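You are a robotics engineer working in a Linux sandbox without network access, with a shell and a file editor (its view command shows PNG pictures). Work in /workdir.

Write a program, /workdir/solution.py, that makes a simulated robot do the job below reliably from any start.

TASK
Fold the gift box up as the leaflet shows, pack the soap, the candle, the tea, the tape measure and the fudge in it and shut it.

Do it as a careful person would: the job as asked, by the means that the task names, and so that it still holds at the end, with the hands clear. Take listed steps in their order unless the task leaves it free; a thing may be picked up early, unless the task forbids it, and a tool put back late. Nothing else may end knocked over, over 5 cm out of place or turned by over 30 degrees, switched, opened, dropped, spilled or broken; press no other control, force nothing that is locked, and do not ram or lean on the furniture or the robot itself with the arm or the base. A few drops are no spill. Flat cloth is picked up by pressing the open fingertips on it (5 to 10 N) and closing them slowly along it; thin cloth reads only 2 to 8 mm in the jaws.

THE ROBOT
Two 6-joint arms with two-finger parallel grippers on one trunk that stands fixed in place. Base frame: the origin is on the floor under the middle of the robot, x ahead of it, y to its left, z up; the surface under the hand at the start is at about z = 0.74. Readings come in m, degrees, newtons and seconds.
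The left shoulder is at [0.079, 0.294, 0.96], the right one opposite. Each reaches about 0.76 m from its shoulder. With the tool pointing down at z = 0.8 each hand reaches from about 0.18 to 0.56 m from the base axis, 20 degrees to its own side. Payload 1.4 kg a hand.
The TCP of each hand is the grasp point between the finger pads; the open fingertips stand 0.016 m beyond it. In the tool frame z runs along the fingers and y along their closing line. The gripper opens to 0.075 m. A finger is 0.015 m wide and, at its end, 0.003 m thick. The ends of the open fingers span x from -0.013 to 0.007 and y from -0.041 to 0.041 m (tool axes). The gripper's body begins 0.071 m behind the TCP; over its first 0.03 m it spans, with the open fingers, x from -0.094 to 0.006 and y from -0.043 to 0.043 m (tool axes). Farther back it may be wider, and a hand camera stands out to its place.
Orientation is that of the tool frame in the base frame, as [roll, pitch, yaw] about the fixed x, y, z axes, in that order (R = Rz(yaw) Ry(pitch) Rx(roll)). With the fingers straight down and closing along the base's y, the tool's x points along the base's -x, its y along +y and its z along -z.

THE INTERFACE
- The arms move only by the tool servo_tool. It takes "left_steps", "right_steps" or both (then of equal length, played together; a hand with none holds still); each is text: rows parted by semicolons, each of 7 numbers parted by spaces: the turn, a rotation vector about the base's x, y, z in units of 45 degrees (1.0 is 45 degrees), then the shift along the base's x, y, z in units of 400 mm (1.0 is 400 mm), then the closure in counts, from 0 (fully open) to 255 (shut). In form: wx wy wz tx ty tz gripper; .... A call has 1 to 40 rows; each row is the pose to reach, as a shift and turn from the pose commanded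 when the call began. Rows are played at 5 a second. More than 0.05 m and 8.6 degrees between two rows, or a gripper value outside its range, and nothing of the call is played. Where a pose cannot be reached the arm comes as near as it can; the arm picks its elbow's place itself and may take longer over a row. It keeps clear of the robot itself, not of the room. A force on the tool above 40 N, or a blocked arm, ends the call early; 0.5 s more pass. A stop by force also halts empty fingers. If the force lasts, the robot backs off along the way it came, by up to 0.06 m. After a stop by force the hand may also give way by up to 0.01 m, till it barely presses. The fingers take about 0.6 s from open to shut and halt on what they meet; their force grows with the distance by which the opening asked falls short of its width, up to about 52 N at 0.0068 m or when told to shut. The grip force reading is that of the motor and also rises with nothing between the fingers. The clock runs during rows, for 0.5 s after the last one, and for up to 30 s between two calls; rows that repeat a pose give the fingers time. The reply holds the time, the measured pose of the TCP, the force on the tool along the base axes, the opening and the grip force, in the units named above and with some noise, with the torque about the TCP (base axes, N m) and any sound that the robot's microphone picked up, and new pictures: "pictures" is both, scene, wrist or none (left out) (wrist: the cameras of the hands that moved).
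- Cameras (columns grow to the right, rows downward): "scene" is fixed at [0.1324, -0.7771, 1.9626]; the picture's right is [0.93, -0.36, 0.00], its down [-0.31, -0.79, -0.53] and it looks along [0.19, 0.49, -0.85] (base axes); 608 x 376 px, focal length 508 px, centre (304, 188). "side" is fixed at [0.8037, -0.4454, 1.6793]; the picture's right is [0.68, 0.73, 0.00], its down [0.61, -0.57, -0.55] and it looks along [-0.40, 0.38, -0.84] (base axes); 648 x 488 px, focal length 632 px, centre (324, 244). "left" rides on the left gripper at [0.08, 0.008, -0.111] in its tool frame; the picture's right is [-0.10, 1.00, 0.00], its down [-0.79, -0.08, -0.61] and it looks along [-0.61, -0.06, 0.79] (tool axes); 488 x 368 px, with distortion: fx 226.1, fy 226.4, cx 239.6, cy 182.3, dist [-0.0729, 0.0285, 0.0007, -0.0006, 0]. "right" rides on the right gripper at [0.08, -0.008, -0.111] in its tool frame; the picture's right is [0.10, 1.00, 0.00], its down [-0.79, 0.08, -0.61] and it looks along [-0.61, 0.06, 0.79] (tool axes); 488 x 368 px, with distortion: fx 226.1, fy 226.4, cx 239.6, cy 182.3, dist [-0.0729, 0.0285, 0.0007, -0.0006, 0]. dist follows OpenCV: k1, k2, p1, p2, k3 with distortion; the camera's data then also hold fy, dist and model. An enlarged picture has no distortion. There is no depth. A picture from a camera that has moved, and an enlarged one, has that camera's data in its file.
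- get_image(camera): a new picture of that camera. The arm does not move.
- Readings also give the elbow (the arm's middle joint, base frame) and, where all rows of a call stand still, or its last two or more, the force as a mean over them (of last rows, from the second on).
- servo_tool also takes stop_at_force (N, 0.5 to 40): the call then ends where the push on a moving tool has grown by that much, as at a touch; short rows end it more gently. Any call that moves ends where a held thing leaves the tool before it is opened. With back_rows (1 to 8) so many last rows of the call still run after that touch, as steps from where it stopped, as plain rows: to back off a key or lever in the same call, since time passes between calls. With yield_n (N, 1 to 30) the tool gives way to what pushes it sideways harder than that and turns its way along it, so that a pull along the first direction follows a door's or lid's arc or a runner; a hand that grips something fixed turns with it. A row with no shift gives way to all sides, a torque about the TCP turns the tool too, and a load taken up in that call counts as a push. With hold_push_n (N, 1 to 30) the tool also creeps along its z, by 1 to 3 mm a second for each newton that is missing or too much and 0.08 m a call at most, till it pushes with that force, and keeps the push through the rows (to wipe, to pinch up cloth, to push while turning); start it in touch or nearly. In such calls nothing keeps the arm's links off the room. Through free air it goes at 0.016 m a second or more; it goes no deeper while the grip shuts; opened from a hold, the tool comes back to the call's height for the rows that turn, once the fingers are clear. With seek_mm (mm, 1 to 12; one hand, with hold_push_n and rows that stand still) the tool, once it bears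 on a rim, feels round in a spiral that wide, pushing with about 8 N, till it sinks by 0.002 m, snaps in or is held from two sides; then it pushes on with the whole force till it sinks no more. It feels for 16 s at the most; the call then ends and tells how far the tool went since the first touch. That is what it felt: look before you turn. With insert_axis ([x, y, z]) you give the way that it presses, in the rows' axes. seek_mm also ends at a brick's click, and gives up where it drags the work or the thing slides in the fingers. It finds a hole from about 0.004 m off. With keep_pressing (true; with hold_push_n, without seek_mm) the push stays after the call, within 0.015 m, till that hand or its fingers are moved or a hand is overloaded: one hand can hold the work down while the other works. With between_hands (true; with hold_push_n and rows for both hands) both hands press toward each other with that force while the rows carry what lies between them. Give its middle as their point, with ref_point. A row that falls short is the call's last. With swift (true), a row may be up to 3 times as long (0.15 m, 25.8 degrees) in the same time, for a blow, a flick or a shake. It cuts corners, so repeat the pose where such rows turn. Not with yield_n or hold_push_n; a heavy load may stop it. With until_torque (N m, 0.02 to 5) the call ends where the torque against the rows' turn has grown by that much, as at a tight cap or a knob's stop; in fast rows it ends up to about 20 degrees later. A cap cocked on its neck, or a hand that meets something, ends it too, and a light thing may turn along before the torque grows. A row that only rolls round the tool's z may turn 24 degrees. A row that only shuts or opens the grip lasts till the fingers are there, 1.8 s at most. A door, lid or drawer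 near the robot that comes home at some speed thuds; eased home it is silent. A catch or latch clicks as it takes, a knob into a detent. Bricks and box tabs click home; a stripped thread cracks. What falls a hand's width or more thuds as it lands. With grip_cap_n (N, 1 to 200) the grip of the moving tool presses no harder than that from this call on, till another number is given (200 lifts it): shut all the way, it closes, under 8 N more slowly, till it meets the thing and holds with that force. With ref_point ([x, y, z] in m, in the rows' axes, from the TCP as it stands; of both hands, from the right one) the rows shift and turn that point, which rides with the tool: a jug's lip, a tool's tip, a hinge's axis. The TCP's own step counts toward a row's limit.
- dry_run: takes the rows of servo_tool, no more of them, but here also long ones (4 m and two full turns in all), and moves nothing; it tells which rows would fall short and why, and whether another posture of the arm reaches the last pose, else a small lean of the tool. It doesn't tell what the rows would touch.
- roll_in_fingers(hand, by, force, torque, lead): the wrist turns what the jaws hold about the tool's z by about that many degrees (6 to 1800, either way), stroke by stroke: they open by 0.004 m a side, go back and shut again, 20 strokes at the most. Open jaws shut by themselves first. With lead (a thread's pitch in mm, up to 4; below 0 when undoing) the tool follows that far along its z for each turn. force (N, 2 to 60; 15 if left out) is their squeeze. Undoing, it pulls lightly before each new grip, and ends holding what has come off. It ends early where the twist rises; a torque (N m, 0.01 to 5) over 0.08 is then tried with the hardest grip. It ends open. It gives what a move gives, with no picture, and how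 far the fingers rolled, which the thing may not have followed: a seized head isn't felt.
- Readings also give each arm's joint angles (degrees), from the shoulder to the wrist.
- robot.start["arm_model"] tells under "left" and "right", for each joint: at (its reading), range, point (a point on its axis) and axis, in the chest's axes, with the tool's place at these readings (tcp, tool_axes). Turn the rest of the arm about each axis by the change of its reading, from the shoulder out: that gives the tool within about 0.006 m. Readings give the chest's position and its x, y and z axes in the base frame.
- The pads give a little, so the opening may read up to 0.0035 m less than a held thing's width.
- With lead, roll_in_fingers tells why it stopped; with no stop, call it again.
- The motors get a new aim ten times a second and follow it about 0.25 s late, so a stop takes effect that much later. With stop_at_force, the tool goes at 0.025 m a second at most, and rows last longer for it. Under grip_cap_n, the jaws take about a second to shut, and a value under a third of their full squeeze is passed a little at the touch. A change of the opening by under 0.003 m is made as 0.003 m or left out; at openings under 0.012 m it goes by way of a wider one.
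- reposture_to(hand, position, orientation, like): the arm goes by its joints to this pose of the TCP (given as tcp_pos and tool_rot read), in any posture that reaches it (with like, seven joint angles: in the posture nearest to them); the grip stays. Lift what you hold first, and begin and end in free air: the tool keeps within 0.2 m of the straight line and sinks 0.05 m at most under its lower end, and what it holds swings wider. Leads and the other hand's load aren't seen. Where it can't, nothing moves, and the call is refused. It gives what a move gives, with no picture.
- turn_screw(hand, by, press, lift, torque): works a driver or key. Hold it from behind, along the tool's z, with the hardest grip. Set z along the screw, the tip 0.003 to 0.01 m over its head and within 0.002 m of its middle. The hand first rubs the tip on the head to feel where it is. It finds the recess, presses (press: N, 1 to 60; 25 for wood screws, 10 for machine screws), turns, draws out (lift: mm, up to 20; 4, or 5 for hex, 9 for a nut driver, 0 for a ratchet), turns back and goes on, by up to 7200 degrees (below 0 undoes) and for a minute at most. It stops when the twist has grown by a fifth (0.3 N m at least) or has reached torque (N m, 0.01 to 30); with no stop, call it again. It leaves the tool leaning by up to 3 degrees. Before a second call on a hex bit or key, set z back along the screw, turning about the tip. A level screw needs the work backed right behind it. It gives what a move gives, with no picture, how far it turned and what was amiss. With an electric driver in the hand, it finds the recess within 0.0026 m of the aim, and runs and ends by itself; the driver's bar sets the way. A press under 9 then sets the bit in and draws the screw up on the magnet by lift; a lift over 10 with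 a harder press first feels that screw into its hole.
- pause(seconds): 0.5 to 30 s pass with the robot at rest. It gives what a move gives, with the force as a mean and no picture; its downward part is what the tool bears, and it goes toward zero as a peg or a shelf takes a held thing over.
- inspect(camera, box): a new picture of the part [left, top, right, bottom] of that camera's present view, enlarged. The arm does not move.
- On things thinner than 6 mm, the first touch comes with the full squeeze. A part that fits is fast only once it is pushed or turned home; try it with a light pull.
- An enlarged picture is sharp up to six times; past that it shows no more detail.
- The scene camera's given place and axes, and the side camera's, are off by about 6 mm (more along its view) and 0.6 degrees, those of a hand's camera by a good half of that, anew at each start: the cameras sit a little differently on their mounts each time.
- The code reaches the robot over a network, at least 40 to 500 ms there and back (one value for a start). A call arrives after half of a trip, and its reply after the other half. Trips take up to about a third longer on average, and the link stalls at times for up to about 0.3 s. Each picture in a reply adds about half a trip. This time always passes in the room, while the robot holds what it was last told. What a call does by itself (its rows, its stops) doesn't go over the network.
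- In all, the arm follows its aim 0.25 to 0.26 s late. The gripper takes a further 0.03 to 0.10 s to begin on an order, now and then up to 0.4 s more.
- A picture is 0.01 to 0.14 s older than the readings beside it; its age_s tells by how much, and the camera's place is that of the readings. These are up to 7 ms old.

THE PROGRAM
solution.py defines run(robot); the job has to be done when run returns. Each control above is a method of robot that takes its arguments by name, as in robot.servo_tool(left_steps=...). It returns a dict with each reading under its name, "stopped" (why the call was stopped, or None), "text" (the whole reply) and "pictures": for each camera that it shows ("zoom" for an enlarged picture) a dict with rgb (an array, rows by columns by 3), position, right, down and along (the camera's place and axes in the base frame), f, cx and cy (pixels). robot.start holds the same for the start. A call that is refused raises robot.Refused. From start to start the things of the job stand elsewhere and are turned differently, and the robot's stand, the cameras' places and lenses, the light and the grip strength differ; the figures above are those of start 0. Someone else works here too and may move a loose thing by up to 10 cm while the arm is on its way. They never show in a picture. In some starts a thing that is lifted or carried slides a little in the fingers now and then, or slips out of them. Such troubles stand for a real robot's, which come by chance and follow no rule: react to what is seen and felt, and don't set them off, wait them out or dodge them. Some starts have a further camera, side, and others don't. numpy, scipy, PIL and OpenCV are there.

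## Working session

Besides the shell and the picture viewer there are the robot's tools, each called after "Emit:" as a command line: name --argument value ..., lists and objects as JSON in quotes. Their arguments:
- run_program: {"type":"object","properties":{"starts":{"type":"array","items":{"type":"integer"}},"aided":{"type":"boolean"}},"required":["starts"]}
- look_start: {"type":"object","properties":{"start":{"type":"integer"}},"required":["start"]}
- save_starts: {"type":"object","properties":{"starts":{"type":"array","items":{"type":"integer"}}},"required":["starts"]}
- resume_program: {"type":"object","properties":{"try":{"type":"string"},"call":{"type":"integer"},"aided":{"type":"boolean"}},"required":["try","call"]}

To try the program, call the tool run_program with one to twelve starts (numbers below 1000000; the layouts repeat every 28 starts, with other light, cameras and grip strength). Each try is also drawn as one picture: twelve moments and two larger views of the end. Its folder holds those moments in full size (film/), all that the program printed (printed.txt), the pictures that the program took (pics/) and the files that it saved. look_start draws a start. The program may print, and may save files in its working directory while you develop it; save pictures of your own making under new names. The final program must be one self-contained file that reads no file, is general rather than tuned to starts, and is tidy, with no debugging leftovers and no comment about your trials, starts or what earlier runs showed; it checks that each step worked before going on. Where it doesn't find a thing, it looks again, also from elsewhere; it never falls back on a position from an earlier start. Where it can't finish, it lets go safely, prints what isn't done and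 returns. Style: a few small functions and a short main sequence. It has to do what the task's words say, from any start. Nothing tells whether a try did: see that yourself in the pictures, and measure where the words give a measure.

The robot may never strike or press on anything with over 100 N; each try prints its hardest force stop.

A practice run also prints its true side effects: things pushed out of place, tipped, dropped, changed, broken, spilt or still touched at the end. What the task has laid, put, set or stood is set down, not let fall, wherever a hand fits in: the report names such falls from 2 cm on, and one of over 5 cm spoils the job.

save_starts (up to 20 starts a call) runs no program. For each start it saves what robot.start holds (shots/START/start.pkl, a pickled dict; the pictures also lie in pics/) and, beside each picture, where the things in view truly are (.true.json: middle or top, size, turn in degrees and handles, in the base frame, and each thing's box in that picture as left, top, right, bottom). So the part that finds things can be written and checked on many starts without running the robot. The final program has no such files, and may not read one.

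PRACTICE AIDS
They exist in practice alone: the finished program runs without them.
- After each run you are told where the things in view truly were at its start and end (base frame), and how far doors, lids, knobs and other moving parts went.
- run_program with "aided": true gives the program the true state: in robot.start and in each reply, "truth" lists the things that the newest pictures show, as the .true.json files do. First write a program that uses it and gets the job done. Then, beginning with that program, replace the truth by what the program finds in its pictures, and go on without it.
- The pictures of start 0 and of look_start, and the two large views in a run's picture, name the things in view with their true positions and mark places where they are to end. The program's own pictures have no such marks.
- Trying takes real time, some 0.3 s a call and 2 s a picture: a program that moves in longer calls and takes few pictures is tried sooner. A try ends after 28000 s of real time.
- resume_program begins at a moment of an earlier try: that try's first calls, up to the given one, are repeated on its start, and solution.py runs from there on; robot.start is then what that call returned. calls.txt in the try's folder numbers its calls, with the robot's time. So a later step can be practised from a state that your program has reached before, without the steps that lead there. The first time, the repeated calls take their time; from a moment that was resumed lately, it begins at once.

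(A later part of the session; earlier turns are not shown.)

```bash
cd /workdir && cat > tmp/lg.sh <<'E'
#!/bin/bash
# lg.sh RUN FROM_STAGE [width]
sed -n "/CHECKPOINT $2/,\$p" /workdir/runs/$1*/out.txt | sed 's/ w 0.0 f [0-9]*//g; s/look moved/LK/; s/inside/in/; s/ fits / /; s/\[\([0-9]*\) [0-9]*s[ 0-9.]*\]/\1/; s/  */ /g' | grep -v '^ File\|^trying' | awk '/ LK |^spot|^drag|^lead|CHECK|TROUBLE/{if (l!="") print l; l=""; print; next} {l=l " ;" $0} END {print l}' | cut -c1-${3:-260}
E
chmod +x tmp/lg.sh; tmp/lg.sh 074_start8 clear 230
```

```text
CHECKPOINT clear 102
 ;107 pressed RS in 12 to 38 lean 28 | l 114,-1,3 d 2,-1,0 F 0,-0,27 w 74.6 f 0 ;108 closed | l 107,1,4 d -5,1,1 F -1,-0,26 w 59.8 f 14 ;109 top RS=34.1 | l 110,1,21 d 10,1,3 F 3,3,22 w 45.4 f 7
113 LK -1,-1,0 423/1 err -1,-2,-0.0 RS=10.8(+1.9)
 ;118 pressed RS in 19 to 55 lean 30 | l 106,-48,2 d 1,-3,-1 F 1,-1,27 w 73.9 f 0 ;119 closed | l 101,-46,5 d 0,-1,2 F 2,2,26 w 65.6 f 15 ;120 top RS=54.1 | l 96,-47,23 d 2,-2,4 F 3,0,24 w 57.9 f 4
124 LK -0,0,0 407/2 err -1,-2,-0.0 RS=24.2(+2.1)
 ;129 pressed RS in 22 to 72 lean 30 | l 102,-45,4 d 0,0,1 F -0,-0,26 w 74.9 f 0 ;130 closed | l 97,-44,6 d -1,1,3 F 1,1,24 w 67.8 f 12 ;131 top RS=70.8 | l 91,-45,22 d 3,0,4 F 5,-0,24 w 54.4 f 0
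135 LK 0,0,0 400/3 err -1,-2,0.0 RS=34.6(-0.1)
 ;140 pressed RS in 26 to 83 lean 29 | l 99,-43,6 d 0,2,3 F -0,2,24 w 74.9 f 0 ;141 closed RS=39.9 | l 93,-43,6 d -1,2,3 F 1,1,22 w 62.7 f 5 ;142 top RS=86.9 | l 85,-44,20 d 1,1,3 F 4,1,22 w 47.0 f 0
146 LK 1,0,0 382/4 err -0,-1,0.0 RS=43.5(-1.8)
 ;151 pressed RS in 29 to 119 lean 30 | l 96,-45,5 d 2,0,2 F 0,-1,26 w 74.9 f 0 ;152 closed RS=48.9 | l 88,-43,6 d -3,2,3 F 2,1,24 w 60.5 f 2 ;153 top RS=120.0 | l 72,-44,15 d 3,1,4 F 4,1,24 w 24.3 f 0
157 LK 0,0,-0 371/3 err -1,-1,0.0 RS=63.1(-1.2)
 ;162 pressed RS in 43 to 139 lean 30 | l 86,-49,5 d 4,-4,2 F 3,1,27 w 74.9 f 0 ;163 closed | l 78,-48,6 d 0,-3,3 F 2,1,24 w 62.4 f 0 ;164 top RBE=-3.0 RFE=-3.0 RS=136.1 | l 63,-49,16 d 6,-4,4 F 5,-1,24 w 27.2 f 5
168 LK -0,0,-0 355/1 err -1,-1,0.0 RS=73.2(-1.1)
 ;173 pressed RS in 50 to 156 lean 30 RBE=-1.0 RFE=-1.0 | l 76,-50,2 d 3,-5,-1 F 1,0,26 w 74.9 f 0 ;174 closed | l 68,-47,5 d -1,-2,2 F 2,1,23 w 61.4 f 0 ;175 top RBE=-18.8 RFE=-18.5 RS=145.0 | l 58,-48,17 d 11,-3,6 F 3,1,22 w 24.
179 LK -0,0,-0 349/2 err -1,-0,-0.0 RS=81.5(-1.1) RFE=-6.4(+1.6) RBE=-6.4(+6.3)!
spot [0.363 0.007] -156 score 11.8 (here -99.0)
lead 11/11 by left 91,50,30
 ;182 led RS=80.4 | l 116,61,29 d -0,1,-1 F 2,-3,0 w 2.2 f 54
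185 LK 0,-1,-0 430/3 err -2,-2,-0.4
 ;190 pressed LS in 12 to 39 lean 29 | l -106,-48,4 d 6,-3,2 F -2,2,27 w 74.2 f 0 ;191 closed | l -102,-48,4 d 10,-3,2 F -1,1,26 w 63.0 f 14 ;192 top LS=13.1 | l -98,-43,20 d 2,2,2 F -4,1,18 w 46.4 f 0
196 LK 4,1,0 413/2 err -1,-2,-0.6 LS=13.1(+1.2)
 ;201 pressed LS in 19 to 67 lean 38 | l -102,-50,5 d 3,-5,2 F -1,2,26 w 74.6 f 0 ;202 closed LS=14.0 | l -98,-49,7 d 3,-4,4 F -2,2,20 w 67.5 f 11 ;203 top LS=61.7 | l -93,-47,26 d -2,-2,4 F -4,0,19 w 53.1 f 4
207 LK 2,1,0 387/2 err -1,-1,-0.2 LS=29.5(+1.2)
 ;212 pressed LS in 24 to 90 lean 38 | l -97,-47,6 d 3,-2,3 F -1,2,26 w 73.9 f 0 ;213 closed LS=31.6 | l -95,-46,7 d 1,-1,4 F -0,0,19 w 62.7 f 6 ;214 top LS=76.3 | l -88,-44,24 d -6,1,4 F -4,-1,25 w 46.4 f 0
218 LK 5,2,1 385/1 err -2,-2,-0.6 LS=37.0(+1.3)
 ;223 pressed LS in 28 to 119 lean 30 | l -91,-49,5 d 5,-4,2 F 0,-0,28 w 74.9 f 0 ;224 closed LS=47.5 | l -86,-49,5 d 6,-4,2 F -1,1,21 w 62.1 f 3 ;225 top LS=123.5 | l -68,-48,14 d 2,-3,3 F -0,1,28 w 24.3 f 2
229 LK 1,0,0 417/4 err -1,-2,-0.5 LS=65.4(-1.0)
 ;234 pressed LS in 44 to 141 lean 30 | l -78,-44,6 d 2,1,3 F -1,1,26 w 73.6 f 0 ;235 closed LS=68.4 | l -73,-45,7 d 3,0,4 F -1,2,18 w 61.1 f 1 ;236 top LBE=-8.2 LFE=-8.2 LS=138.6 | l -59,-44,15 d -3,1,3 F -4,2,24 w 27.5 f 5
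240 LK 3,1,0 407/1 err 0,-1,-0.3 LS=75.2(-1.0) LFE=-0.1(-0.5) LBE=-0.0(+0.4)
 ;245 pressed LS in 52 to 155 lean 30 | l -68,-49,5 d 3,-4,2 F 1,2,26 w 73.9 f 0 ;246 closed LS=79.4 | l -63,-48,6 d 5,-3,3 F -0,2,19 w 61.4 f 1 ;247 top LBE=-23.5 LFE=-23.3 LS=146.5 | l -54,-48,16 d -8,-3,5 F -5,-1,22 w 25.6 f 8
251 LK 4,0,0 421/2 err -1,-1,-0.1 LS=82.6(-1.0) LFE=-9.2(+0.7) LBE=-9.2(+1.7)
CHECKPOINT sides 251
spot [0.369 0.035] 164 score 11.7 (here -99.0)
lead 11/11 by left -91,-50,30
 ;254 led LS=81.1 | l -138,-5,30 d 1,-2,-1 F 4,-4,-0 w 2.2 f 54
257 LK 2,1,0 293/14 err 2,1,-0.3
 ;258 pin at [(-0.03, 0.17, 0)]: [2.244 0.052]  ;264 holds RFE | l 89,-131,27 d -2,1,2 F 1,0,0 w 26.2 f 0 | r -27,168,4 d 3,-2,1 F -1,-1,19 w 59.5 f 0 ;265 top RFE=160.9 RS=90.2 | l 71,-50,26 d -1,-4,1 F -2,-1,1 w 2.2 f 30 | r -27
269 LK -2,-1,0 392/8 err -1,-1,-0.5 RFE=89.3(-3.2) RS=81.7(-0.2)
 ;272 holds LFE | l -95,-132,26 d -1,-1,1 F -3,0,-1 w 25.9 f 0 | r -25,170,4 d 3,-1,1 F -1,-1,19 w 59.5 f 0 ;273 top LFE=147.2 LS=88.4 | l -63,-52,26 d 9,-5,1 F -1,-1,1 w 4.5 f 24 | r -25,170,4 d 3,-1,1 F -1,-1,18 w 59.5 f 0
277 LK 1,1,1 312/2 err -0,-1,-0.3 LFE=82.7(-2.0) LS=82.9(-1.1)
 ;280 holds LFE | l -45,-97,25 d -2,-2,-0 F -3,-0,-0 w 29.1 f 0 | r -25,169,4 d 3,-1,1 F 1,-1,17 w 59.5 f 0 ;281 top BW=-7.4 FW=1.6 LFE=146.0 LID=5.8 LS=84.8 | l -63,-52,23 d 10,-6,-2 F -2,1,0 w 4.8 f 23 | r -25,169,4 d 2,-1,1 F -
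285 LK 2,1,1 316/1 err -0,-1,-0.4 LFE=85.6(-1.9) BW=-0.1(+0.5) LID=0.1(-0.3)
 ;288 holds LFE FW=0.9 LS=82.9 | l -44,-96,25 d -2,-3,-0 F -2,0,-0 w 29.1 f 0 | r -24,169,4 d 3,-1,1 F -1,-1,18 w 59.5 f 0 ;289 top BW=-7.4 FW=1.6 LFE=146.6 LID=5.8 LS=85.2 | l -63,-52,23 d 9,-6,-2 F -2,1,-1 w 4.5 f 25 | r -25,169
293 LK 1,-0,0 317/4 err -0,-1,-0.3 LFE=86.8(-1.7) BW=-0.1(+0.6) LID=0.1(-0.4) LS=82.9(-1.0) RFE=89.2(-3.1)
spot [0.345 0.007] -156 score 12.0 (here -99.0)
lead 11/11 by left -91,-50,30
 ;299 led FW=0.8 LS=81.1 | l -27,-63,29 d 2,1,-2 F -2,0,-1 w 2.2 f 54
302 LK 2,-1,-0 460/6 err -0,-0,0.0
 ;302 pin at [(-0.03, -0.17, 0)]: [-6.669 0.043]  ;308 holds RBE FW=-0.1 | l -28,-170,4 d 2,-0,1 F -1,0,20 w 60.2 f 0 | r 91,133,25 d -2,2,0 F 1,0,0 w 25.6 f 0 ;309 top RBE=163.1 RS=89.5 | l -28,-170,4 d 2,-0,1 F -1,1,20 w 60.2 f 
313 LK -5,0,-0 373/18 err -6,-0,-0.2 RBE=90.6(+1.2) LFE=86.7(-4.0) RS=81.9(+1.7) RFE=89.1(-6.5)!
 ;316 holds LBE | l -23,-170,5 d 1,0,2 F -1,1,20 w 60.2 f 0 | r -94,132,26 d -0,0,1 F -2,0,-0 w 29.1 f 0 ;317 top LBE=153.9 LS=88.8 | l -23,-170,5 d 1,0,2 F -1,0,20 w 60.2 f 0 | r -65,47,28 d 9,1,3 F -1,1,-0 w 3.8 f 24
321 LK 3,0,1 332/1 err -1,-1,-0.4 LBE=86.2(-0.1) LFE=86.7(-3.6) LS=83.1(-0.9)
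CHECKPOINT ears 324
spot [0.397 0.011] -172 score 12.0 (here -99.0)
lead 11/11 by right 90,50,30
 ;327 led | r 50,41,32 d -1,0,1 F 2,1,-0 w 2.2 f 54
330 LK -1,-0,-0 480/6 err -0,0,-0.5
 ;336 pressed IW in 12 to 41 lean 30 | l 2,-164,2 d 2,2,1 F 0,-2,28 w 74.9 f 0 ;337 closed | l 2,-162,2 d 2,4,1 F 1,-0,27 w 67.2 f 14 ; NOTE 338 stopped in row 15 (left hand): the held thing left the tool; the commanded pose is no
341 LK 1,-2,0 359/3 err 0,-1,-0.9 IW=3.5(+0.3) LFE=86.8(-3.4)
 ;Traceback (most recent call last): ; step(g); checkpoint(g, name) ; ~~~~^^^ ; way = arrange(job, lambda: front_steps(job))[0] ; ~~~~~~~^^^^^^^^^^^^^^^^^^^^^^^^^^^^^^^ ; ways, scores = zip(*(best(job, ways) for ways in steps())) 
```

```bash
cd /workdir && tmp/lg.sh 074_start12 clear 215 | grep -v '^spot\|^lead' | sed 's/| l /|/g; s/pressed //; s/ lean / l/' | tail -32; echo; tmp/lg.sh 074_start2 clear 250 | sed 's/| [lr] /|/g; s/pressed //; s/ lean / l/; s/stopped in row//'
```

```text
 ;187 led LS=79.5 |-138,-40,30 d -0,1,-0 F 3,-1,0 w 2.0 f 55
190 LK -0,2,0 282/6 err 2,1,0.5
 ;195 RS in 12 to 39 l29 |118,-38,3 d 6,7,0 F 3,-2,26 w 74.8 f 0 ;196 closed |107,-39,4 d -5,6,1 F -0,-1,25 w 52.9 f 16 ;197 top RS=33.1 |109,-40,20 d 9,5,1 F 5,0,21 w 44.9 f 5
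201 LK -4,0,-0 305/2 err -0,1,0.3 RS=10.5(+1.9)
 ;206 RS in 19 to 54 l30 |113,5,4 d 8,5,1 F 1,-1,27 w 74.1 f 0 ;207 closed |104,4,6 d 3,4,3 F 2,-0,24 w 61.4 f 0 ;208 top |103,4,24 d 9,4,4 F 4,0,22 w 59.3 f 0
212 LK -1,-0,0 311/3 err -1,0,0.3 RS=10.5(+3.2) RFE=0.3(-3.0) RBE=0.4(-3.8)
 ;217 RS in 19 to 56 l30 |115,8,3 d 10,8,0 F 2,-2,27 w 74.8 f 0 ;218 closed |104,4,6 d 3,4,3 F 1,-1,25 w 62.6 f 0 ;219 top |103,4,23 d 9,4,4 F 5,1,23 w 57.5 f 0
223 LK -0,-0,-0 306/2 err -1,1,0.3 RS=10.5(+4.3) RBE=0.4(-4.7) RFE=0.3(-3.5)
 ;228 RS in 19 to 57 l30 |112,6,3 d 7,6,0 F 2,-1,27 w 74.8 f 0 ;229 closed |103,4,6 d 2,4,3 F 1,-1,25 w 62.6 f 0 ;230 top |101,3,23 d 8,3,4 F 4,1,22 w 57.5 f 0
234 LK -0,-0,-0 305/2 err -1,1,0.2 RS=10.5(+3.2) RFE=0.3(-3.3) RBE=0.4(-5.2)
 ;239 RS in 19 to 56 l30 |112,7,4 d 7,7,1 F 2,-2,26 w 74.6 f 0 ;240 closed |103,6,6 d 2,6,3 F 2,-1,24 w 62.1 f 0 ;241 top |101,6,23 d 8,6,3 F 4,0,22 w 56.1 f 0
245 LK -0,-0,0 312/3 err -1,1,0.2 RS=10.5(+4.0) RBE=0.4(-5.6) RFE=0.3(-3.6)
 ;250 RS in 19 to 56 l30 |108,5,4 d 3,5,1 F 2,-0,26 w 74.6 f 0 ;251 closed RS=12.0 |101,2,6 d -0,2,3 F 3,-1,25 w 65.5 f 14 ;252 top RS=52.6 |99,2,23 d 5,2,4 F 5,0,21 w 58.7 f 6
256 LK 1,0,-0 295/2 err -1,1,0.2 RS=23.4(+0.9) RBE=0.4(-5.8)
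 ;261 RS in 22 to 70 l30 |109,7,4 d 6,7,1 F 1,-1,27 w 74.8 f 0 ;262 closed |99,4,6 d 1,4,3 F 2,-1,25 w 61.9 f 11 ;263 top RS=62.4 |98,4,23 d 8,4,4 F 5,1,22 w 54.2 f 4
267 LK 0,-0,-0 311/2 err -1,1,0.2 RS=29.3(-2.3) RBE=0.4(-5.4)
 ;272 RS in 23 to 73 l30 |110,6,4 d 8,6,1 F 2,-1,28 w 74.6 f 0 ;273 closed |101,4,6 d 3,4,3 F 2,-2,25 w 61.9 f 0 ;274 top RS=56.6 |101,4,23 d 13,4,5 F 6,0,23 w 54.2 f 4
278 LK -0,-0,-0 309/2 err 0,1,0.2 RS=29.1(-2.7) RBE=0.4(-4.9)
 ;283 RS in 22 to 72 l30 |110,7,4 d 8,7,1 F 0,-1,28 w 74.5 f 0 ;284 closed |100,5,6 d 3,5,3 F 2,-2,26 w 61.5 f 0 ;285 top RS=56.5 |100,5,23 d 12,5,4 F 5,0,23 w 54.1 f 4
289 LK 0,-0,0 309/2 err 0,1,0.2 RS=29.3(-2.3) RBE=0.4(-4.8)
 ;294 RS in 23 to 72 l30 |106,3,4 d 4,3,1 F 1,-0,26 w 74.5 f 0 ;295 closed |97,2,6 d -0,2,3 F 0,-1,25 w 62.6 f 16 ;296 top RS=71.1 |95,2,22 d 7,2,3 F 5,-0,22 w 52.5 f 0
300 LK 0,-0,-0 292/1 err -1,1,0.2 RS=34.6(-4.0) RBE=0.4(-4.4)
 ;305 RS in 24 to 76 l29 |107,7,4 d 7,7,1 F 1,-1,26 w 74.8 f 0 ;306 closed |98,4,6 d 2,4,3 F 3,-2,25 w 62.1 f 0 ;307 top RS=65.6 |97,4,21 d 11,4,4 F 5,-1,24 w 52.5 f 0
311 LK 0,-0,-0 301/2 err -1,1,0.1 RS=34.7(-6.0)! RBE=0.3(-4.1)
 ;316 RS in 26 to 84 l29 |104,7,5 d 6,7,2 F 1,0,25 w 74.5 f 0 ;317 closed |95,4,7 d 1,4,4 F 3,-2,24 w 61.7 f 0 ;318 top RS=73.1 |95,4,21 d 12,4,4 F 5,1,22 w 47.9 f 0
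322 LK -1,-0,-0 261/1 err -1,1,-0.2 RS=37.6(-7.7)! RBE=0.3(-3.4)
 ;327 RS in 27 to 118 l30 |100,2,3 d 3,2,0 F 2,-1,26 w 74.6 f 0 ;328 closed RS=44.2 |91,1,5 d -2,1,2 F 1,-1,23 w 61.5 f 4 ;329 top RS=120.4 |75,1,14 d 4,1,4 F 5,-3,22 w 22.3 f 0
333 LK -2,-0,-0 243/5 err -3,1,-0.3 RS=63.1(-5.4) RBE=0.3(-3.2) LS=79.3(+3.6)
 ; NOTE 338 left hand out of reach, approached as far as the arm can: row 10 (row 10: the arm would meet the robot's body; short by 0.004 m and 1.0 degrees)
341 LK -2,-1,0 262/3 err -4,0,-0.3 RS=63.1(-4.7) LS=79.3(+3.2)
TROUBLE the RS does not stay up


CHECKPOINT clear 120
spot [ 0.507 -0.072] 148 score 6.8 (here -99.0)
drag 11/11 by 45,-117 -40,226
129 LK -4,-4,-0 348/1 err 1,2,-0.1
 ;135 RS in 12 to 40 l30 |108,48,4 d -4,3,1 F 1,2,27 w 75.0 f 0 ;136 closed |105,48,4 d -7,3,2 F 0,1,27 w 61.3 f 15 ;137 top RS=35.7 |110,48,22 d 10,3,3 F 4,-2,21 w 45.5 f 8
141 LK -0,-1,0 282/1 err 0,1,-0.1 RS=15.1(-1.4)
 ;146 RS in 19 to 56 l30 |104,46,5 d -1,1,2 F 2,1,26 w 74.1 f 0 ;147 closed |97,45,6 d -4,0,3 F 1,1,25 w 64.1 f 15 ;148 top RS=56.4 |95,46,23 d 1,1,4 F 5,1,24 w 58.0 f 0
152 LK -0,-0,-0 286/3 err 0,1,-0.1 RS=25.6(-1.0)
 ;157 RS in 22 to 70 l30 |99,46,5 d -3,1,2 F 1,1,26 w 74.8 f 0 ;158 closed |94,44,6 d -4,-1,3 F 2,1,25 w 65.3 f 12 ;159 top RS=73.0 |89,45,22 d -0,-0,3 F 5,1,23 w 52.8 f 0
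163 LK 0,-0,-0 292/2 err 0,1,-0.1 RS=35.4(-0.5)
 ;168 RS in 26 to 84 l29 |97,45,5 d -1,0,2 F 1,2,28 w 74.9 f 0 ;169 closed RS=39.4 |89,44,6 d -5,-1,3 F 1,1,24 w 61.7 f 5 ;170 top RS=83.8 |83,44,20 d 0,-1,3 F 5,2,24 w 48.5 f 0
174 LK -0,-0,-0 292/2 err 0,1,-0.1 RS=42.0(-0.3)
 ;179 RS in 29 to 119 l30 |93,50,4 d -1,5,1 F 1,0,27 w 74.9 f 0 ;180 closed |87,47,5 d -4,2,2 F 3,-1,25 w 63.4 f 0 ;181 top RS=121.1 |70,47,15 d 1,2,4 F 4,-1,25 w 23.4 f 0
185 LK 2,-0,-0 253/2 err 2,0,-0.4 RS=62.4(+2.7) LS=0.3(+5.1)
spot [ 0.47 -0.003] -140 score 11.1 (here 4.8)
drag 11/11 by 40,-45 0,171
 ; NOTE 191  21 (right hand): LIMIT at 40 N [-1.0, 0.7, -0.2] [0.9, 0.0, 1.4]
195 LK 52,-7,-34 57/219 UNSURE err 92,20,24.5 BOXWRONG RS=61.9(+3.2) LLW=0.5(-3.2)
drag 11/11 by 40,-45 40,226
 ; NOTE 202  19 (right hand): LIMIT at 40 N [-2.1, 1.6, 0.8] [0.8, -0.2, 1.5]
206 LK -59,18,-52 250/180 UNSURE err 0,-52,0.1 BOXWRONG RLW=1.1(+51.1)! RFE=0.3(+142.4)! FW=0.1(-4.7) LF=0.6(+12.9)! BW=-0.0(+3.8)
drag 11/11 by 40,-45 40,225
 ; NOTE 213  17 (right hand): LIMIT at 40 N [-1.8, 1.5, 0.4] [1.0, 0.1, 0.2]
217 LK -15,47,-49 352/58 err 0,2,0.1 RLW=1.1(-3.2) FW=0.1(+17.9)!
drag 11/11 by 40,-45 40,226
 ; NOTE 224  24 (right hand): LIMIT at 40 N [-1.9, 2.1, 2.7] [-1.0, -0.7, 2.6]
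228 LK -17,29,-39 443/0 err 0,1,0.0
drag 11/11 by -45,-117 40,226
 ; NOTE 235  15 (right hand): LIMIT at 40 N [-2.9, 1.3, 0.2] [0.5, 0.6, 2.1]
239 LK -18,26,-36 363/1 err 0,1,0.0
drag 11/11 by -45,-117 40,226
 ; NOTE 246  15 (right hand): LIMIT at 40 N [-3.2, 1.1, 0.4] [1.8, -0.1, 1.3]
250 LK -20,26,-34 364/1 err 1,1,-0.1
drag 11/11 by -45,-117 40,226
 ; NOTE 257  15 (right hand): LIMIT at 40 N [-2.9, 0.6, 0.1] [2.1, 1.0, 2.5]
261 LK -20,23,-32 366/0 err 1,1,-0.1
TROUBLE found no place for the box that suits the next step
```

```bash
cd /workdir && python3 - <<'E'
import cv2,glob,numpy as np
ims=[cv2.imread(sorted(glob.glob('runs/074_start%d/film/*'%s))[-1]) for s in (0,10,7,12)]
print([i.shape for i in ims], sorted(glob.glob('runs/074_start7/film/*'))[-3:])
ims=[cv2.resize(i,(608,376)) for i in ims]
cv2.imwrite('tmp/m.png',np.vstack([np.hstack(ims[:2]),np.hstack(ims[2:])]))
E
ls runs/074_start7; tail -2 runs/074_start7/calls.txt; ls old tmp | tr '\n' ' '
```

```text
[(400, 640, 3), (400, 640, 3), (400, 640, 3), (400, 640, 3)] ['runs/074_start7/film/09_105s.png', 'runs/074_start7/film/10_111s.png', 'runs/074_start7/film/11_120s.png']
calls.txt
cp_survey.pkl
film
film.png
out.txt
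pics
printed.txt
solution.py
views.pkl
51 117.5 s servo_tool
52 120.2 s servo_tool
old: box.py dbg.py fake.py fold_grasp.py kin.py model0.py rig.py rig0.py  tmp: a.png blk.py c1.py cal.py cal2.py cal_005_start36.pkl cal_005_start8.pkl d1.py d5.py dl.py dry.py e.py e_main.py e_pinch.py e_pinch2.py ed.py far.py fr.py geo.py kin0.py lay.py lay1.txt lay2.py lg.sh lib.py m.png map.py map2.py occ.py ortho.py ortho2.py out.txt scenes0.png scenes1.png scenes2.png sim.py simall.sh smoke.py st.py sum.sh t.py t1.py t2.py t3.py t4.py t5.py t6.py v1.py v2.py v3.py vl.py 
```

View /workdir/tmp/m.png

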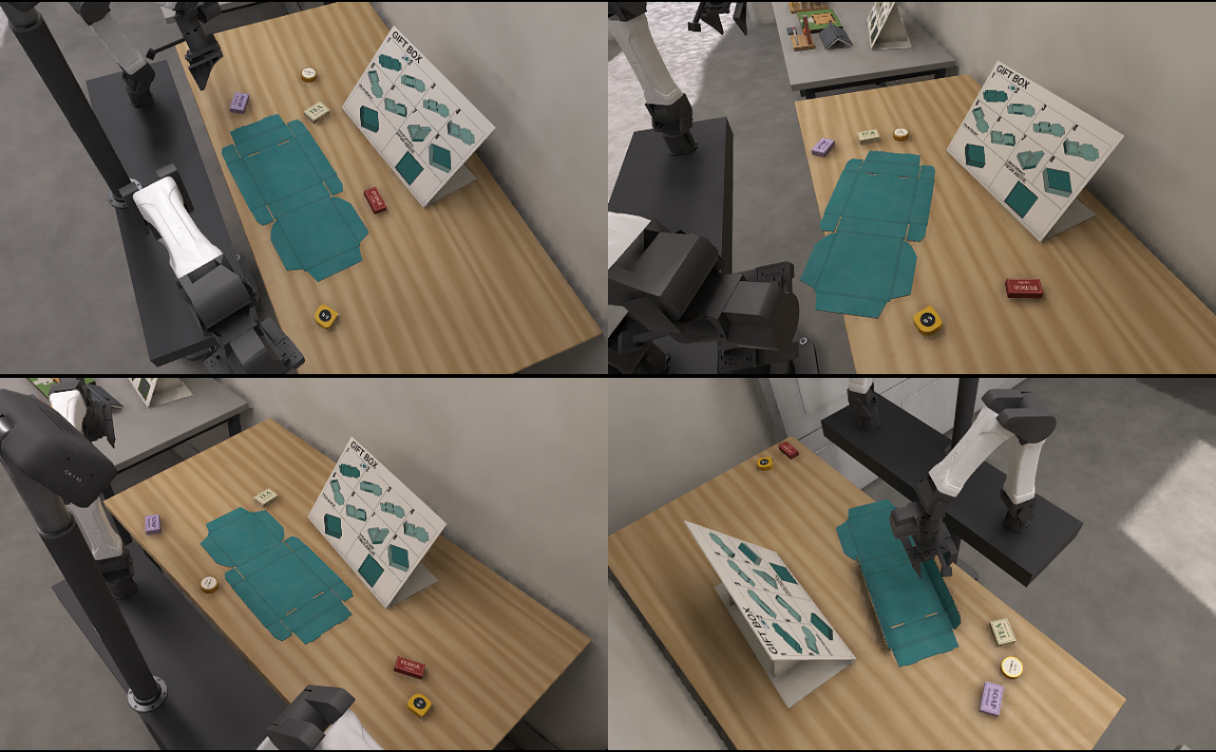

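```bash
cd /workdir && cat parts.txt && wc -l dev/*.py && cat tmp/e.py && cat mk.py
```

```text
dev/kin.py dev/rig.py dev/box.py dev/things.py dev/view.py dev/sight.py dev/find.py dev/plan.py dev/look.py dev/slide.py dev/fold.py dev/tray.py dev/pack.py dev/lid.py dev/job.py dev/dbg.py tmp/e.py
    19 dev/aid.py
    50 dev/box.py
   136 dev/dbg.py
    34 dev/fake.py
   101 dev/find.py
   137 dev/fold.py
    12 dev/job.py
   149 dev/kin.py
    95 dev/lid.py
   134 dev/look.py
    77 dev/model0.py
   174 dev/pack.py
   223 dev/plan.py
   166 dev/rig.py
    54 dev/rig0.py
   206 dev/sight.py
   120 dev/slide.py
    29 dev/things.py
   207 dev/tray.py
    63 dev/view.py
  2186 total


def run(robot):
    stages(robot, ALL)
"""mk.py [RUN:CALL_OR_STAGE[:STAGE_DONE] ...]"""
import sys, glob, base64, pickle, re
parts = open('/workdir/parts.txt').read().split()
src = ''.join(open('/workdir/' + p).read() for p in parts)
res = {}
for a in sys.argv[1:]:
    a = a.split(':')
    f = glob.glob('/workdir/runs/%s*/cp_%s.pkl' % (a[0], a[1]))[0]
    b = open(f, 'rb').read(); n = pickle.loads(b)[0]
    t = [float(l.split()[1]) for l in open(f.rsplit('/', 1)[0] + '/calls.txt') if l.split()[0] == str(n)][0]
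    res[t] = (a[-1], base64.b64encode(b).decode())
    print('resume', f.split('/')[3], 'call', n, 't', t)
open('/workdir/solution.py', 'w').write(src + '\nRESUME = %r\n' % (res,))
```

```bash
cd /workdir && cat dev/kin.py dev/rig.py dev/box.py
```

```text
import contextlib
import copy
import itertools
import re

import cv2
import numpy as np
from scipy.ndimage import generate_binary_structure, map_coordinates, minimum_filter
from scipy.spatial.transform import Rotation

# ---------------------------------------------------------------- poses (all of these take arrays of them)


def rot(axis, angle):
    c, s = np.cos(angle), np.sin(angle)
    k, i, j = {'x': (0, 1, 2), 'y': (1, 2, 0), 'z': (2, 0, 1)}[axis]
    R = np.zeros(np.shape(angle) + (3, 3))
    R[..., k, k], R[..., i, i], R[..., j, j], R[..., j, i], R[..., i, j] = 1, c, c, s, -s
    return R


def pose(p=(0, 0, 0), R=np.eye(3)):
    T = np.zeros(np.broadcast_shapes(np.shape(p)[:-1], np.shape(R)[:-2]) + (4, 4))
    T[..., :3, :3], T[..., :3, 3], T[..., 3, 3] = R, p, 1
    return T


def vec(*parts):
    return np.stack(np.broadcast_arrays(*parts), -1).astype(float)


def shift(x=0., y=0., z=0.):
    return pose(vec(x, y, z))


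def spin(axis, degrees):
    return pose(R=rot(axis, np.radians(degrees)))


def planar(x, y, degrees):
    return shift(x, y) @ spin('z', degrees)


def heading(T):
    return np.degrees(np.arctan2(T[..., 1, 0], T[..., 0, 0]))


def wrap(degrees, period=360):
    return (degrees + period / 2) % period - period / 2


def inv(T):
    R = np.swapaxes(T[..., :3, :3], -1, -2)
    return pose(-(R @ T[..., :3, 3:])[..., 0], R)


def apply(T, P):
    P = np.asarray(P, float)
    if P.ndim == 1:
        return T[..., :3, :3] @ P + T[..., :3, 3]
    return P @ np.swapaxes(T[..., :3, :3], -1, -2) + T[..., None, :3, 3]


def norm(v):
    return np.linalg.norm(v, axis=-1)


def rotvec(R):
    return Rotation.from_matrix(R).as_rotvec()


def twist(x):
    return pose(x[..., :3], Rotation.from_rotvec(x[..., 3:]).as_matrix())


def between(A, B, t):
    turn = Rotation.from_rotvec(t * rotvec(B[:3, :3] @ A[:3, :3].T)).as_matrix()
    return pose(A[:3, 3] + t * (B[:3, 3] - A[:3, 3]), turn @ A[:3, :3])


def apart(A, B):
    return np.array([norm(A[:3, 3] - B[:3, 3]), norm(rotvec(B[:3, :3] @ A[:3, :3].T))])


# ---------------------------------------------------------------- the arms' geometry

SIDE = {'left': 1, 'right': -1}
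OTHER = {'left': 'right', 'right': 'left'}
SHOULDER = {hand: np.array([.06, .3 * side, .96]) for hand, side in SIDE.items()}
LINKS = [('z', None), ('y', (.02, 0, 0)), ('y', (0, 0, .264)), ('y', (.245, 0, .06)), ('x', (0, 0, -.074)), ('z', (0, 0, 0))]
LIMITS = np.radians([[-148, -88, -88, -178, -88, -118], [148, 118, 85, -2, 88, 118]])
DOWN = spin('y', 180)
FLANGE = shift(-.044, 0, -.1663) @ DOWN
TIP = shift(.001, 0, .015)
MASSES = [(1, (0, 0, .13), 1.47), (2, (.12, 0, .054), .98), (3, (0, 0, -.054), .47), (4, (0, 0, -.01), .4), (5, (0, 0, -.07), .6)]


def joints(hand, reading):
    q, s = reading[hand + '_joint angles'], SIDE[hand]
    return np.radians([-s * q[0], q[1], q[3] - 90, q[4] - 90, s * (q[5] - 90), s * q[6]])


def frames(hand, q):
    T, out = np.eye(4), []
    for i, (axis, offset) in enumerate(LINKS):
        T = T @ pose(offset or SHOULDER[hand], rot(axis, q[..., i]))
        out.append(T)
    return out


def fk(hand, q):
    return frames(hand, q)[-1] @ FLANGE


def jacobian(hand, q):
    """How the fingertips shift and turn with each joint."""
    F = frames(hand, q)
    tip = (F[-1] @ FLANGE @ TIP)[..., :3, 3]
    axes = [T[..., :3, 'xyz'.index(link[0])] for T, link in zip(F, LINKS)]
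    return np.stack([np.concatenate([np.cross(a, tip - T[..., :3, 3]), a], -1) for a, T in zip(axes, F)], -1)


def ik(hand, T):
    """Joint angles for tool poses; where the arm is too short, it is stretched out."""
    W = T @ inv(FLANGE)
    x, y, z = np.moveaxis(W[..., :3, 3] - SHOULDER[hand], -1, 0)
    swing = np.arctan2(y, x)
    M = rot('z', -swing) @ W[..., :3, :3]
    pitch = np.arctan2(M[..., 0, 2], M[..., 2, 2])
    r, h = np.hypot(x, y) - .02 + .074 * np.sin(pitch), z + .074 * np.cos(pitch)
    upper, lower, d = .264, np.hypot(.245, .06), np.hypot(r, h)
    lift = np.pi / 2 - np.arctan2(h, r) - np.arccos(np.clip((upper ** 2 + d ** 2 - lower ** 2) / (2 * upper * d), -1, 1))
    fore = np.arctan2(.06, .245) - np.arctan2(h - upper * np.cos(lift), r - upper * np.sin(lift))
    return vec(swing, lift, fore - lift, pitch - fore, -np.arcsin(np.clip(M[..., 1, 2], -1, 1)), np.arctan2(M[..., 1, 0], M[..., 1, 1]))


def leeway(q):
    """How far (degrees) joint angles lie inside the arm's range, a straight elbow being its end."""
    return np.degrees(np.minimum(np.minimum(q - LIMITS[0], LIMITS[1] - q).min(-1), (q[..., 2] + 1.2) / 2))


def gravity_torque(hand, q):
    F, tau = frames(hand, q), np.zeros(6)
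    for i, centre, mass in MASSES:
        p = apply(F[i], centre)
        for j in range(1, i + 1):
            a, d = F[j][:3, 'xyz'.index(LINKS[j][0])], p - F[j][:3, 3]
            tau[j] += 9.81 * mass * (a[1] * d[0] - a[0] * d[1])
    return tau


# ---------------------------------------------------------------- moving the soft arms

STIFFNESS = np.array([80., 80, 80, 10, 10, 10])
PLAY = np.radians([.15, .06, 0, .05, .11, .15])
SAG = np.radians([0, .06, .05, .7, 1., 0])
DROOP = np.radians([0, .1, .25, 0, 0, 0])
FREE = np.zeros(6)
WIDE = .075


class Trouble(Exception):
    """A step did not go as it should."""


class Slipped(Trouble):
    """What lay between the jaws has left them."""


def down(force):
    return np.array([0, 0, -force, 0, 0, 0.])


def wrench(T, *forces):
    """Forces, as pairs of point and force, summed up about the fingertips."""
    return sum(np.r_[f, np.cross(p - T[:3, 3], f)] for p, f in forces)


def giving(hand, q, push):
    """How far the joints give under a push, and what part that is of the most that the robot lets them trail."""
    J = jacobian(hand, q)
    give = push @ J / STIFFNESS
    lag = (J @ give[..., None])[..., 0]
    return give, np.maximum(norm(lag[..., :3]) / .108, norm(lag[..., 3:]) / .31)


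class Arm:
    """One arm. Poses are those of the fingertips, in a frame whose z = 0 is the table top."""

    def __init__(self, hand, reading):
        self.hand, self.width = hand, WIDE
        self.stand, self.offset = shift(z=-.74), np.zeros(6)
        self.q = joints(hand, reading)
        self.restart()

    def restart(self):
        self.aim, self.sent = self.q.copy(), fk(self.hand, self.q)
        self.way = self.lead = self.push = self.trim = FREE
        self.goal = self.tip()

    def place(self, q):
        return self.stand @ fk(self.hand, q + self.offset) @ TIP

    def solve(self, T):
        return ik(self.hand, inv(self.stand) @ T @ inv(TIP)) - self.offset

    def correct(self, stand, offset):
        q, self.stand, self.offset = self.solve(self.goal), stand, offset
        self.goal = self.place(q)

    def bent(self):
        return self.q - PLAY * self.way + SAG * (gravity_torque(self.hand, self.q) - self.push @ jacobian(self.hand, self.q))

    def pressing(self, T, push):
        """Pushes that build up to the one given: the fingertips first sink straight in, so that they do not skid."""
        J = jacobian(self.hand, self.solve(T))
        sinking = np.linalg.solve(J / STIFFNESS @ J.T + 1e-7 * np.eye(6), down(.007))
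        return [sinking / 2, sinking, *np.linspace(sinking, push, 5), push]

    def tip(self):
        return self.place(self.bent())

    def command(self, T, push):
        """The pose to ask for, so that the joints, which trail and give, get to T and push so hard there."""
        q = self.solve(T)
        weight = gravity_torque(self.hand, q)
        q = q - SAG * weight + self.trim
        moves = abs(q - self.aim) > .001
        friction = np.radians([.26, .15 + .13 * abs(weight[1]), .95, .75, .62, .48])
        self.way = np.where(moves, np.sign(q - self.aim), self.way)
        self.lead = self.lead + np.clip(self.way - self.lead, *(np.array([-1, 1]) * (.7 if push.any() else 2)))
        self.aim, self.goal, self.push = np.where(moves, q, self.aim), T, push
        give, strain = giving(self.hand, self.aim, push)
        return fk(self.hand, np.clip(self.aim + self.lead * (friction + PLAY) - DROOP + give / max(1, strain), *LIMITS))

    def row(self, T, width):
        step = np.r_[rotvec(T[:3, :3] @ self.sent[:3, :3].T) / (np.pi / 4), (T - self.sent)[:3, 3] / .4]
        return ' '.join('%.5f' % v for v in step) + ' %d' % round(255 * np.clip(1 - width / WIDE, 0, 1))


class Rig:
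    def __init__(self, robot):
        self.robot, self.now = robot, robot.start
        self.arms = {hand: Arm(hand, self.now) for hand in SIDE}

    def take(self, reading):
        self.now = reading
        for hand, arm in self.arms.items():
            arm.q = joints(hand, reading)

    def wait(self, seconds):
        self.take(self.robot.pause(seconds=seconds))

    def opening(self, hand):
        return self.now[hand + '_grip_width']

    def force(self, hand):
        return np.array(self.now[hand + '_wrist_force'])

    def play(self, hand, path, **options):
        self.play_together({hand: path}, **options)

    def play_together(self, paths, **options):
        """One row for each (pose, opening, push) of the paths; rows that are too long are split."""
        arms = [self.arms[hand] for hand in paths]
        rows, last = [], [arm.sent for arm in arms]
        for steps in zip(*paths.values()):
            asked = [arm.command(T, push) for arm, (T, _, push) in zip(arms, steps)]
            n = 1 + int(np.max([apart(A, B) / (.048, .145) for A, B in zip(last, asked)]))
            rows += [[(between(A, B, (k + 1) / n), step[1]) for A, B, step in zip(last, asked, steps)] for k in range(n)]
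            last = asked
        for k in range(0, len(rows), 40):
            self.send(dict(zip(arms, zip(*rows[k:k + 40]))), options if k + 40 >= len(rows) else {})

    def send(self, rows, options):
        steps = {arm.hand + '_steps': '; '.join(arm.row(*row) for row in rows[arm]) for arm in rows}
        self.take(self.robot.servo_tool(**steps, **options))
        short = re.search(r'as far as the arm can: row (\d+)', self.now['text'])
        for arm, own in rows.items():
            arm.sent, arm.width = own[int(short[1]) - 1 if short else -1]
        if 'now the measured one' in self.now['text']:
            for arm in self.arms.values():
                arm.restart()
        if self.now['stopped'] or short and int(short[1]) < len(own):
            raise (Slipped if 'left the tool' in self.now['text'] else Trouble)(self.now['stopped'] or 'a move fell short')

    def line(self, hand, *stops, step=.03, width=None, push=FREE, hold=0):
        """The path that leads straight from one pose to the next."""
        arm, path = self.arms[hand], []
        for A, B in zip((arm.goal,) + stops, stops):
            n = 1 + int((apart(A, B) / (step, min(.12, step * 12))).max())
            path += [(between(A, B, (k + 1) / n), arm.width if width is None else width, push) for k in range(n)]
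        return path + path[-1:] * hold

    def move(self, hand, *stops, **how):
        self.play(hand, self.line(hand, *stops, **how))

    def settle(self, hand):
        """In free air, take out what the joints still lack of the goal."""
        arm = self.arms[hand]
        for _ in range(2):
            if (apart(arm.tip(), arm.goal) < (.0012, .012)).all():
                break
            lack = arm.solve(arm.goal) - arm.bent()
            arm.trim = arm.trim + np.where(abs(lack) > .0015, np.clip(lack, -.02, .02), 0)
            self.play(hand, [(arm.goal, arm.width, FREE)] * 2)

    def press(self, hand, T, push):
        """Set the fingertips down from just above a pose, and push there."""
        arm = self.arms[hand]
        self.play(hand, self.line(hand, T, step=.004) + [(T, arm.width, p) for p in arm.pressing(T, push)])

    def grip(self, hand, width, rows=3, **options):
        arm = self.arms[hand]
        self.play(hand, [(arm.goal, width, arm.push)] * rows, **options)


# ---------------------------------------------------------------- the box


def mirrored(points):
    return [(-x, y) for x, y in points[::-1]]


def both(*points):
    return list(points) + mirrored(points)


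# The flat blank in mm, x to the box's right and y toward the lid: parent, hinge, outward heading, outline.
PANELS = {
    'base': (None, (0, 0), 90, both((86.5, -91.7), (86.5, 91.6))),
    'FW': ('base', (0, -91.7), -90, both((88, -140.5), (88, -91.7))),
    'WT': ('FW', (0, -140.5), -90, both((85, -147.4), (87, -140.5))),
    'IW': ('WT', (0, -147.4), -90, both((32, -196), (33, -199), (64, -199), (65, -196), (81, -196), (84.5, -147.4))),
    'BW': ('base', (0, 91.6), 90, both((88, 91.6), (88, 140.7))),
    'LID': ('BW', (0, 140.7), 90, both((82, 140.7), (82, 313.6))),
    'LF': ('LID', (0, 313.6), 90, both((78, 313.6), (66, 354))),
    'RS': ('base', (86.5, 0), 0, [(86.5, -90), (135.6, -90), (135.6, 90), (86.5, 90)]),
    'RFE': ('RS', (112, -88), -90, [(90, -150), (124, -150), (134, -130), (134, -88), (90, -88)]),
    'RBE': ('RS', (112, 88), 90, [(90, 88), (134, 88), (134, 125), (124, 146), (90, 146)]),
    'RLW': ('LID', (82, 242), 0, [(82, 147), (96, 152), (110, 168), (122, 192), (122, 292), (82, 308)]),
}
PANELS.update({'L' + name[1:]: (parent.replace('RS', 'LS'), (-x, y), 180 - way, mirrored(shape))
               for name, (parent, (x, y), way, shape) in PANELS.items() if name[0] == 'R'})
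CARD = .003
HINGES = {name: planar(x / 1000, y / 1000, way - 90) @ shift(z=CARD / 2) for name, (_, (x, y), way, _) in PANELS.items()}
SHAPES = {name: apply(inv(HINGES[name]), vec(*np.transpose(p[3]) / 1000, CARD / 2)) for name, p in PANELS.items()}
WIDTH = dict({name: shape[:, 1].max() for name, shape in SHAPES.items()}, IW=.0486)
BALANCE = (0, .062, 0)
CREASE = .29


def folded(angles):
    """Each panel's frame in the box's: on its crease, x along that, y out along the panel, z to its inside."""
    out = {'base': HINGES['base']}
    for name, (parent, *_) in list(PANELS.items())[1:]:
        out[name] = out[parent] @ inv(HINGES[parent]) @ HINGES[name] @ spin('x', angles[name])
    return out


def rim(angles, step=.02, without=()):
    """Points along the edges of all panels."""
    return np.vstack([apply(T, np.linspace(a, b, 1 + int(norm(b - a) / step), endpoint=False))
                      for name, T in folded(angles).items() if name not in without
                      for a, b in zip(SHAPES[name], np.roll(SHAPES[name], -1, 0))])
```

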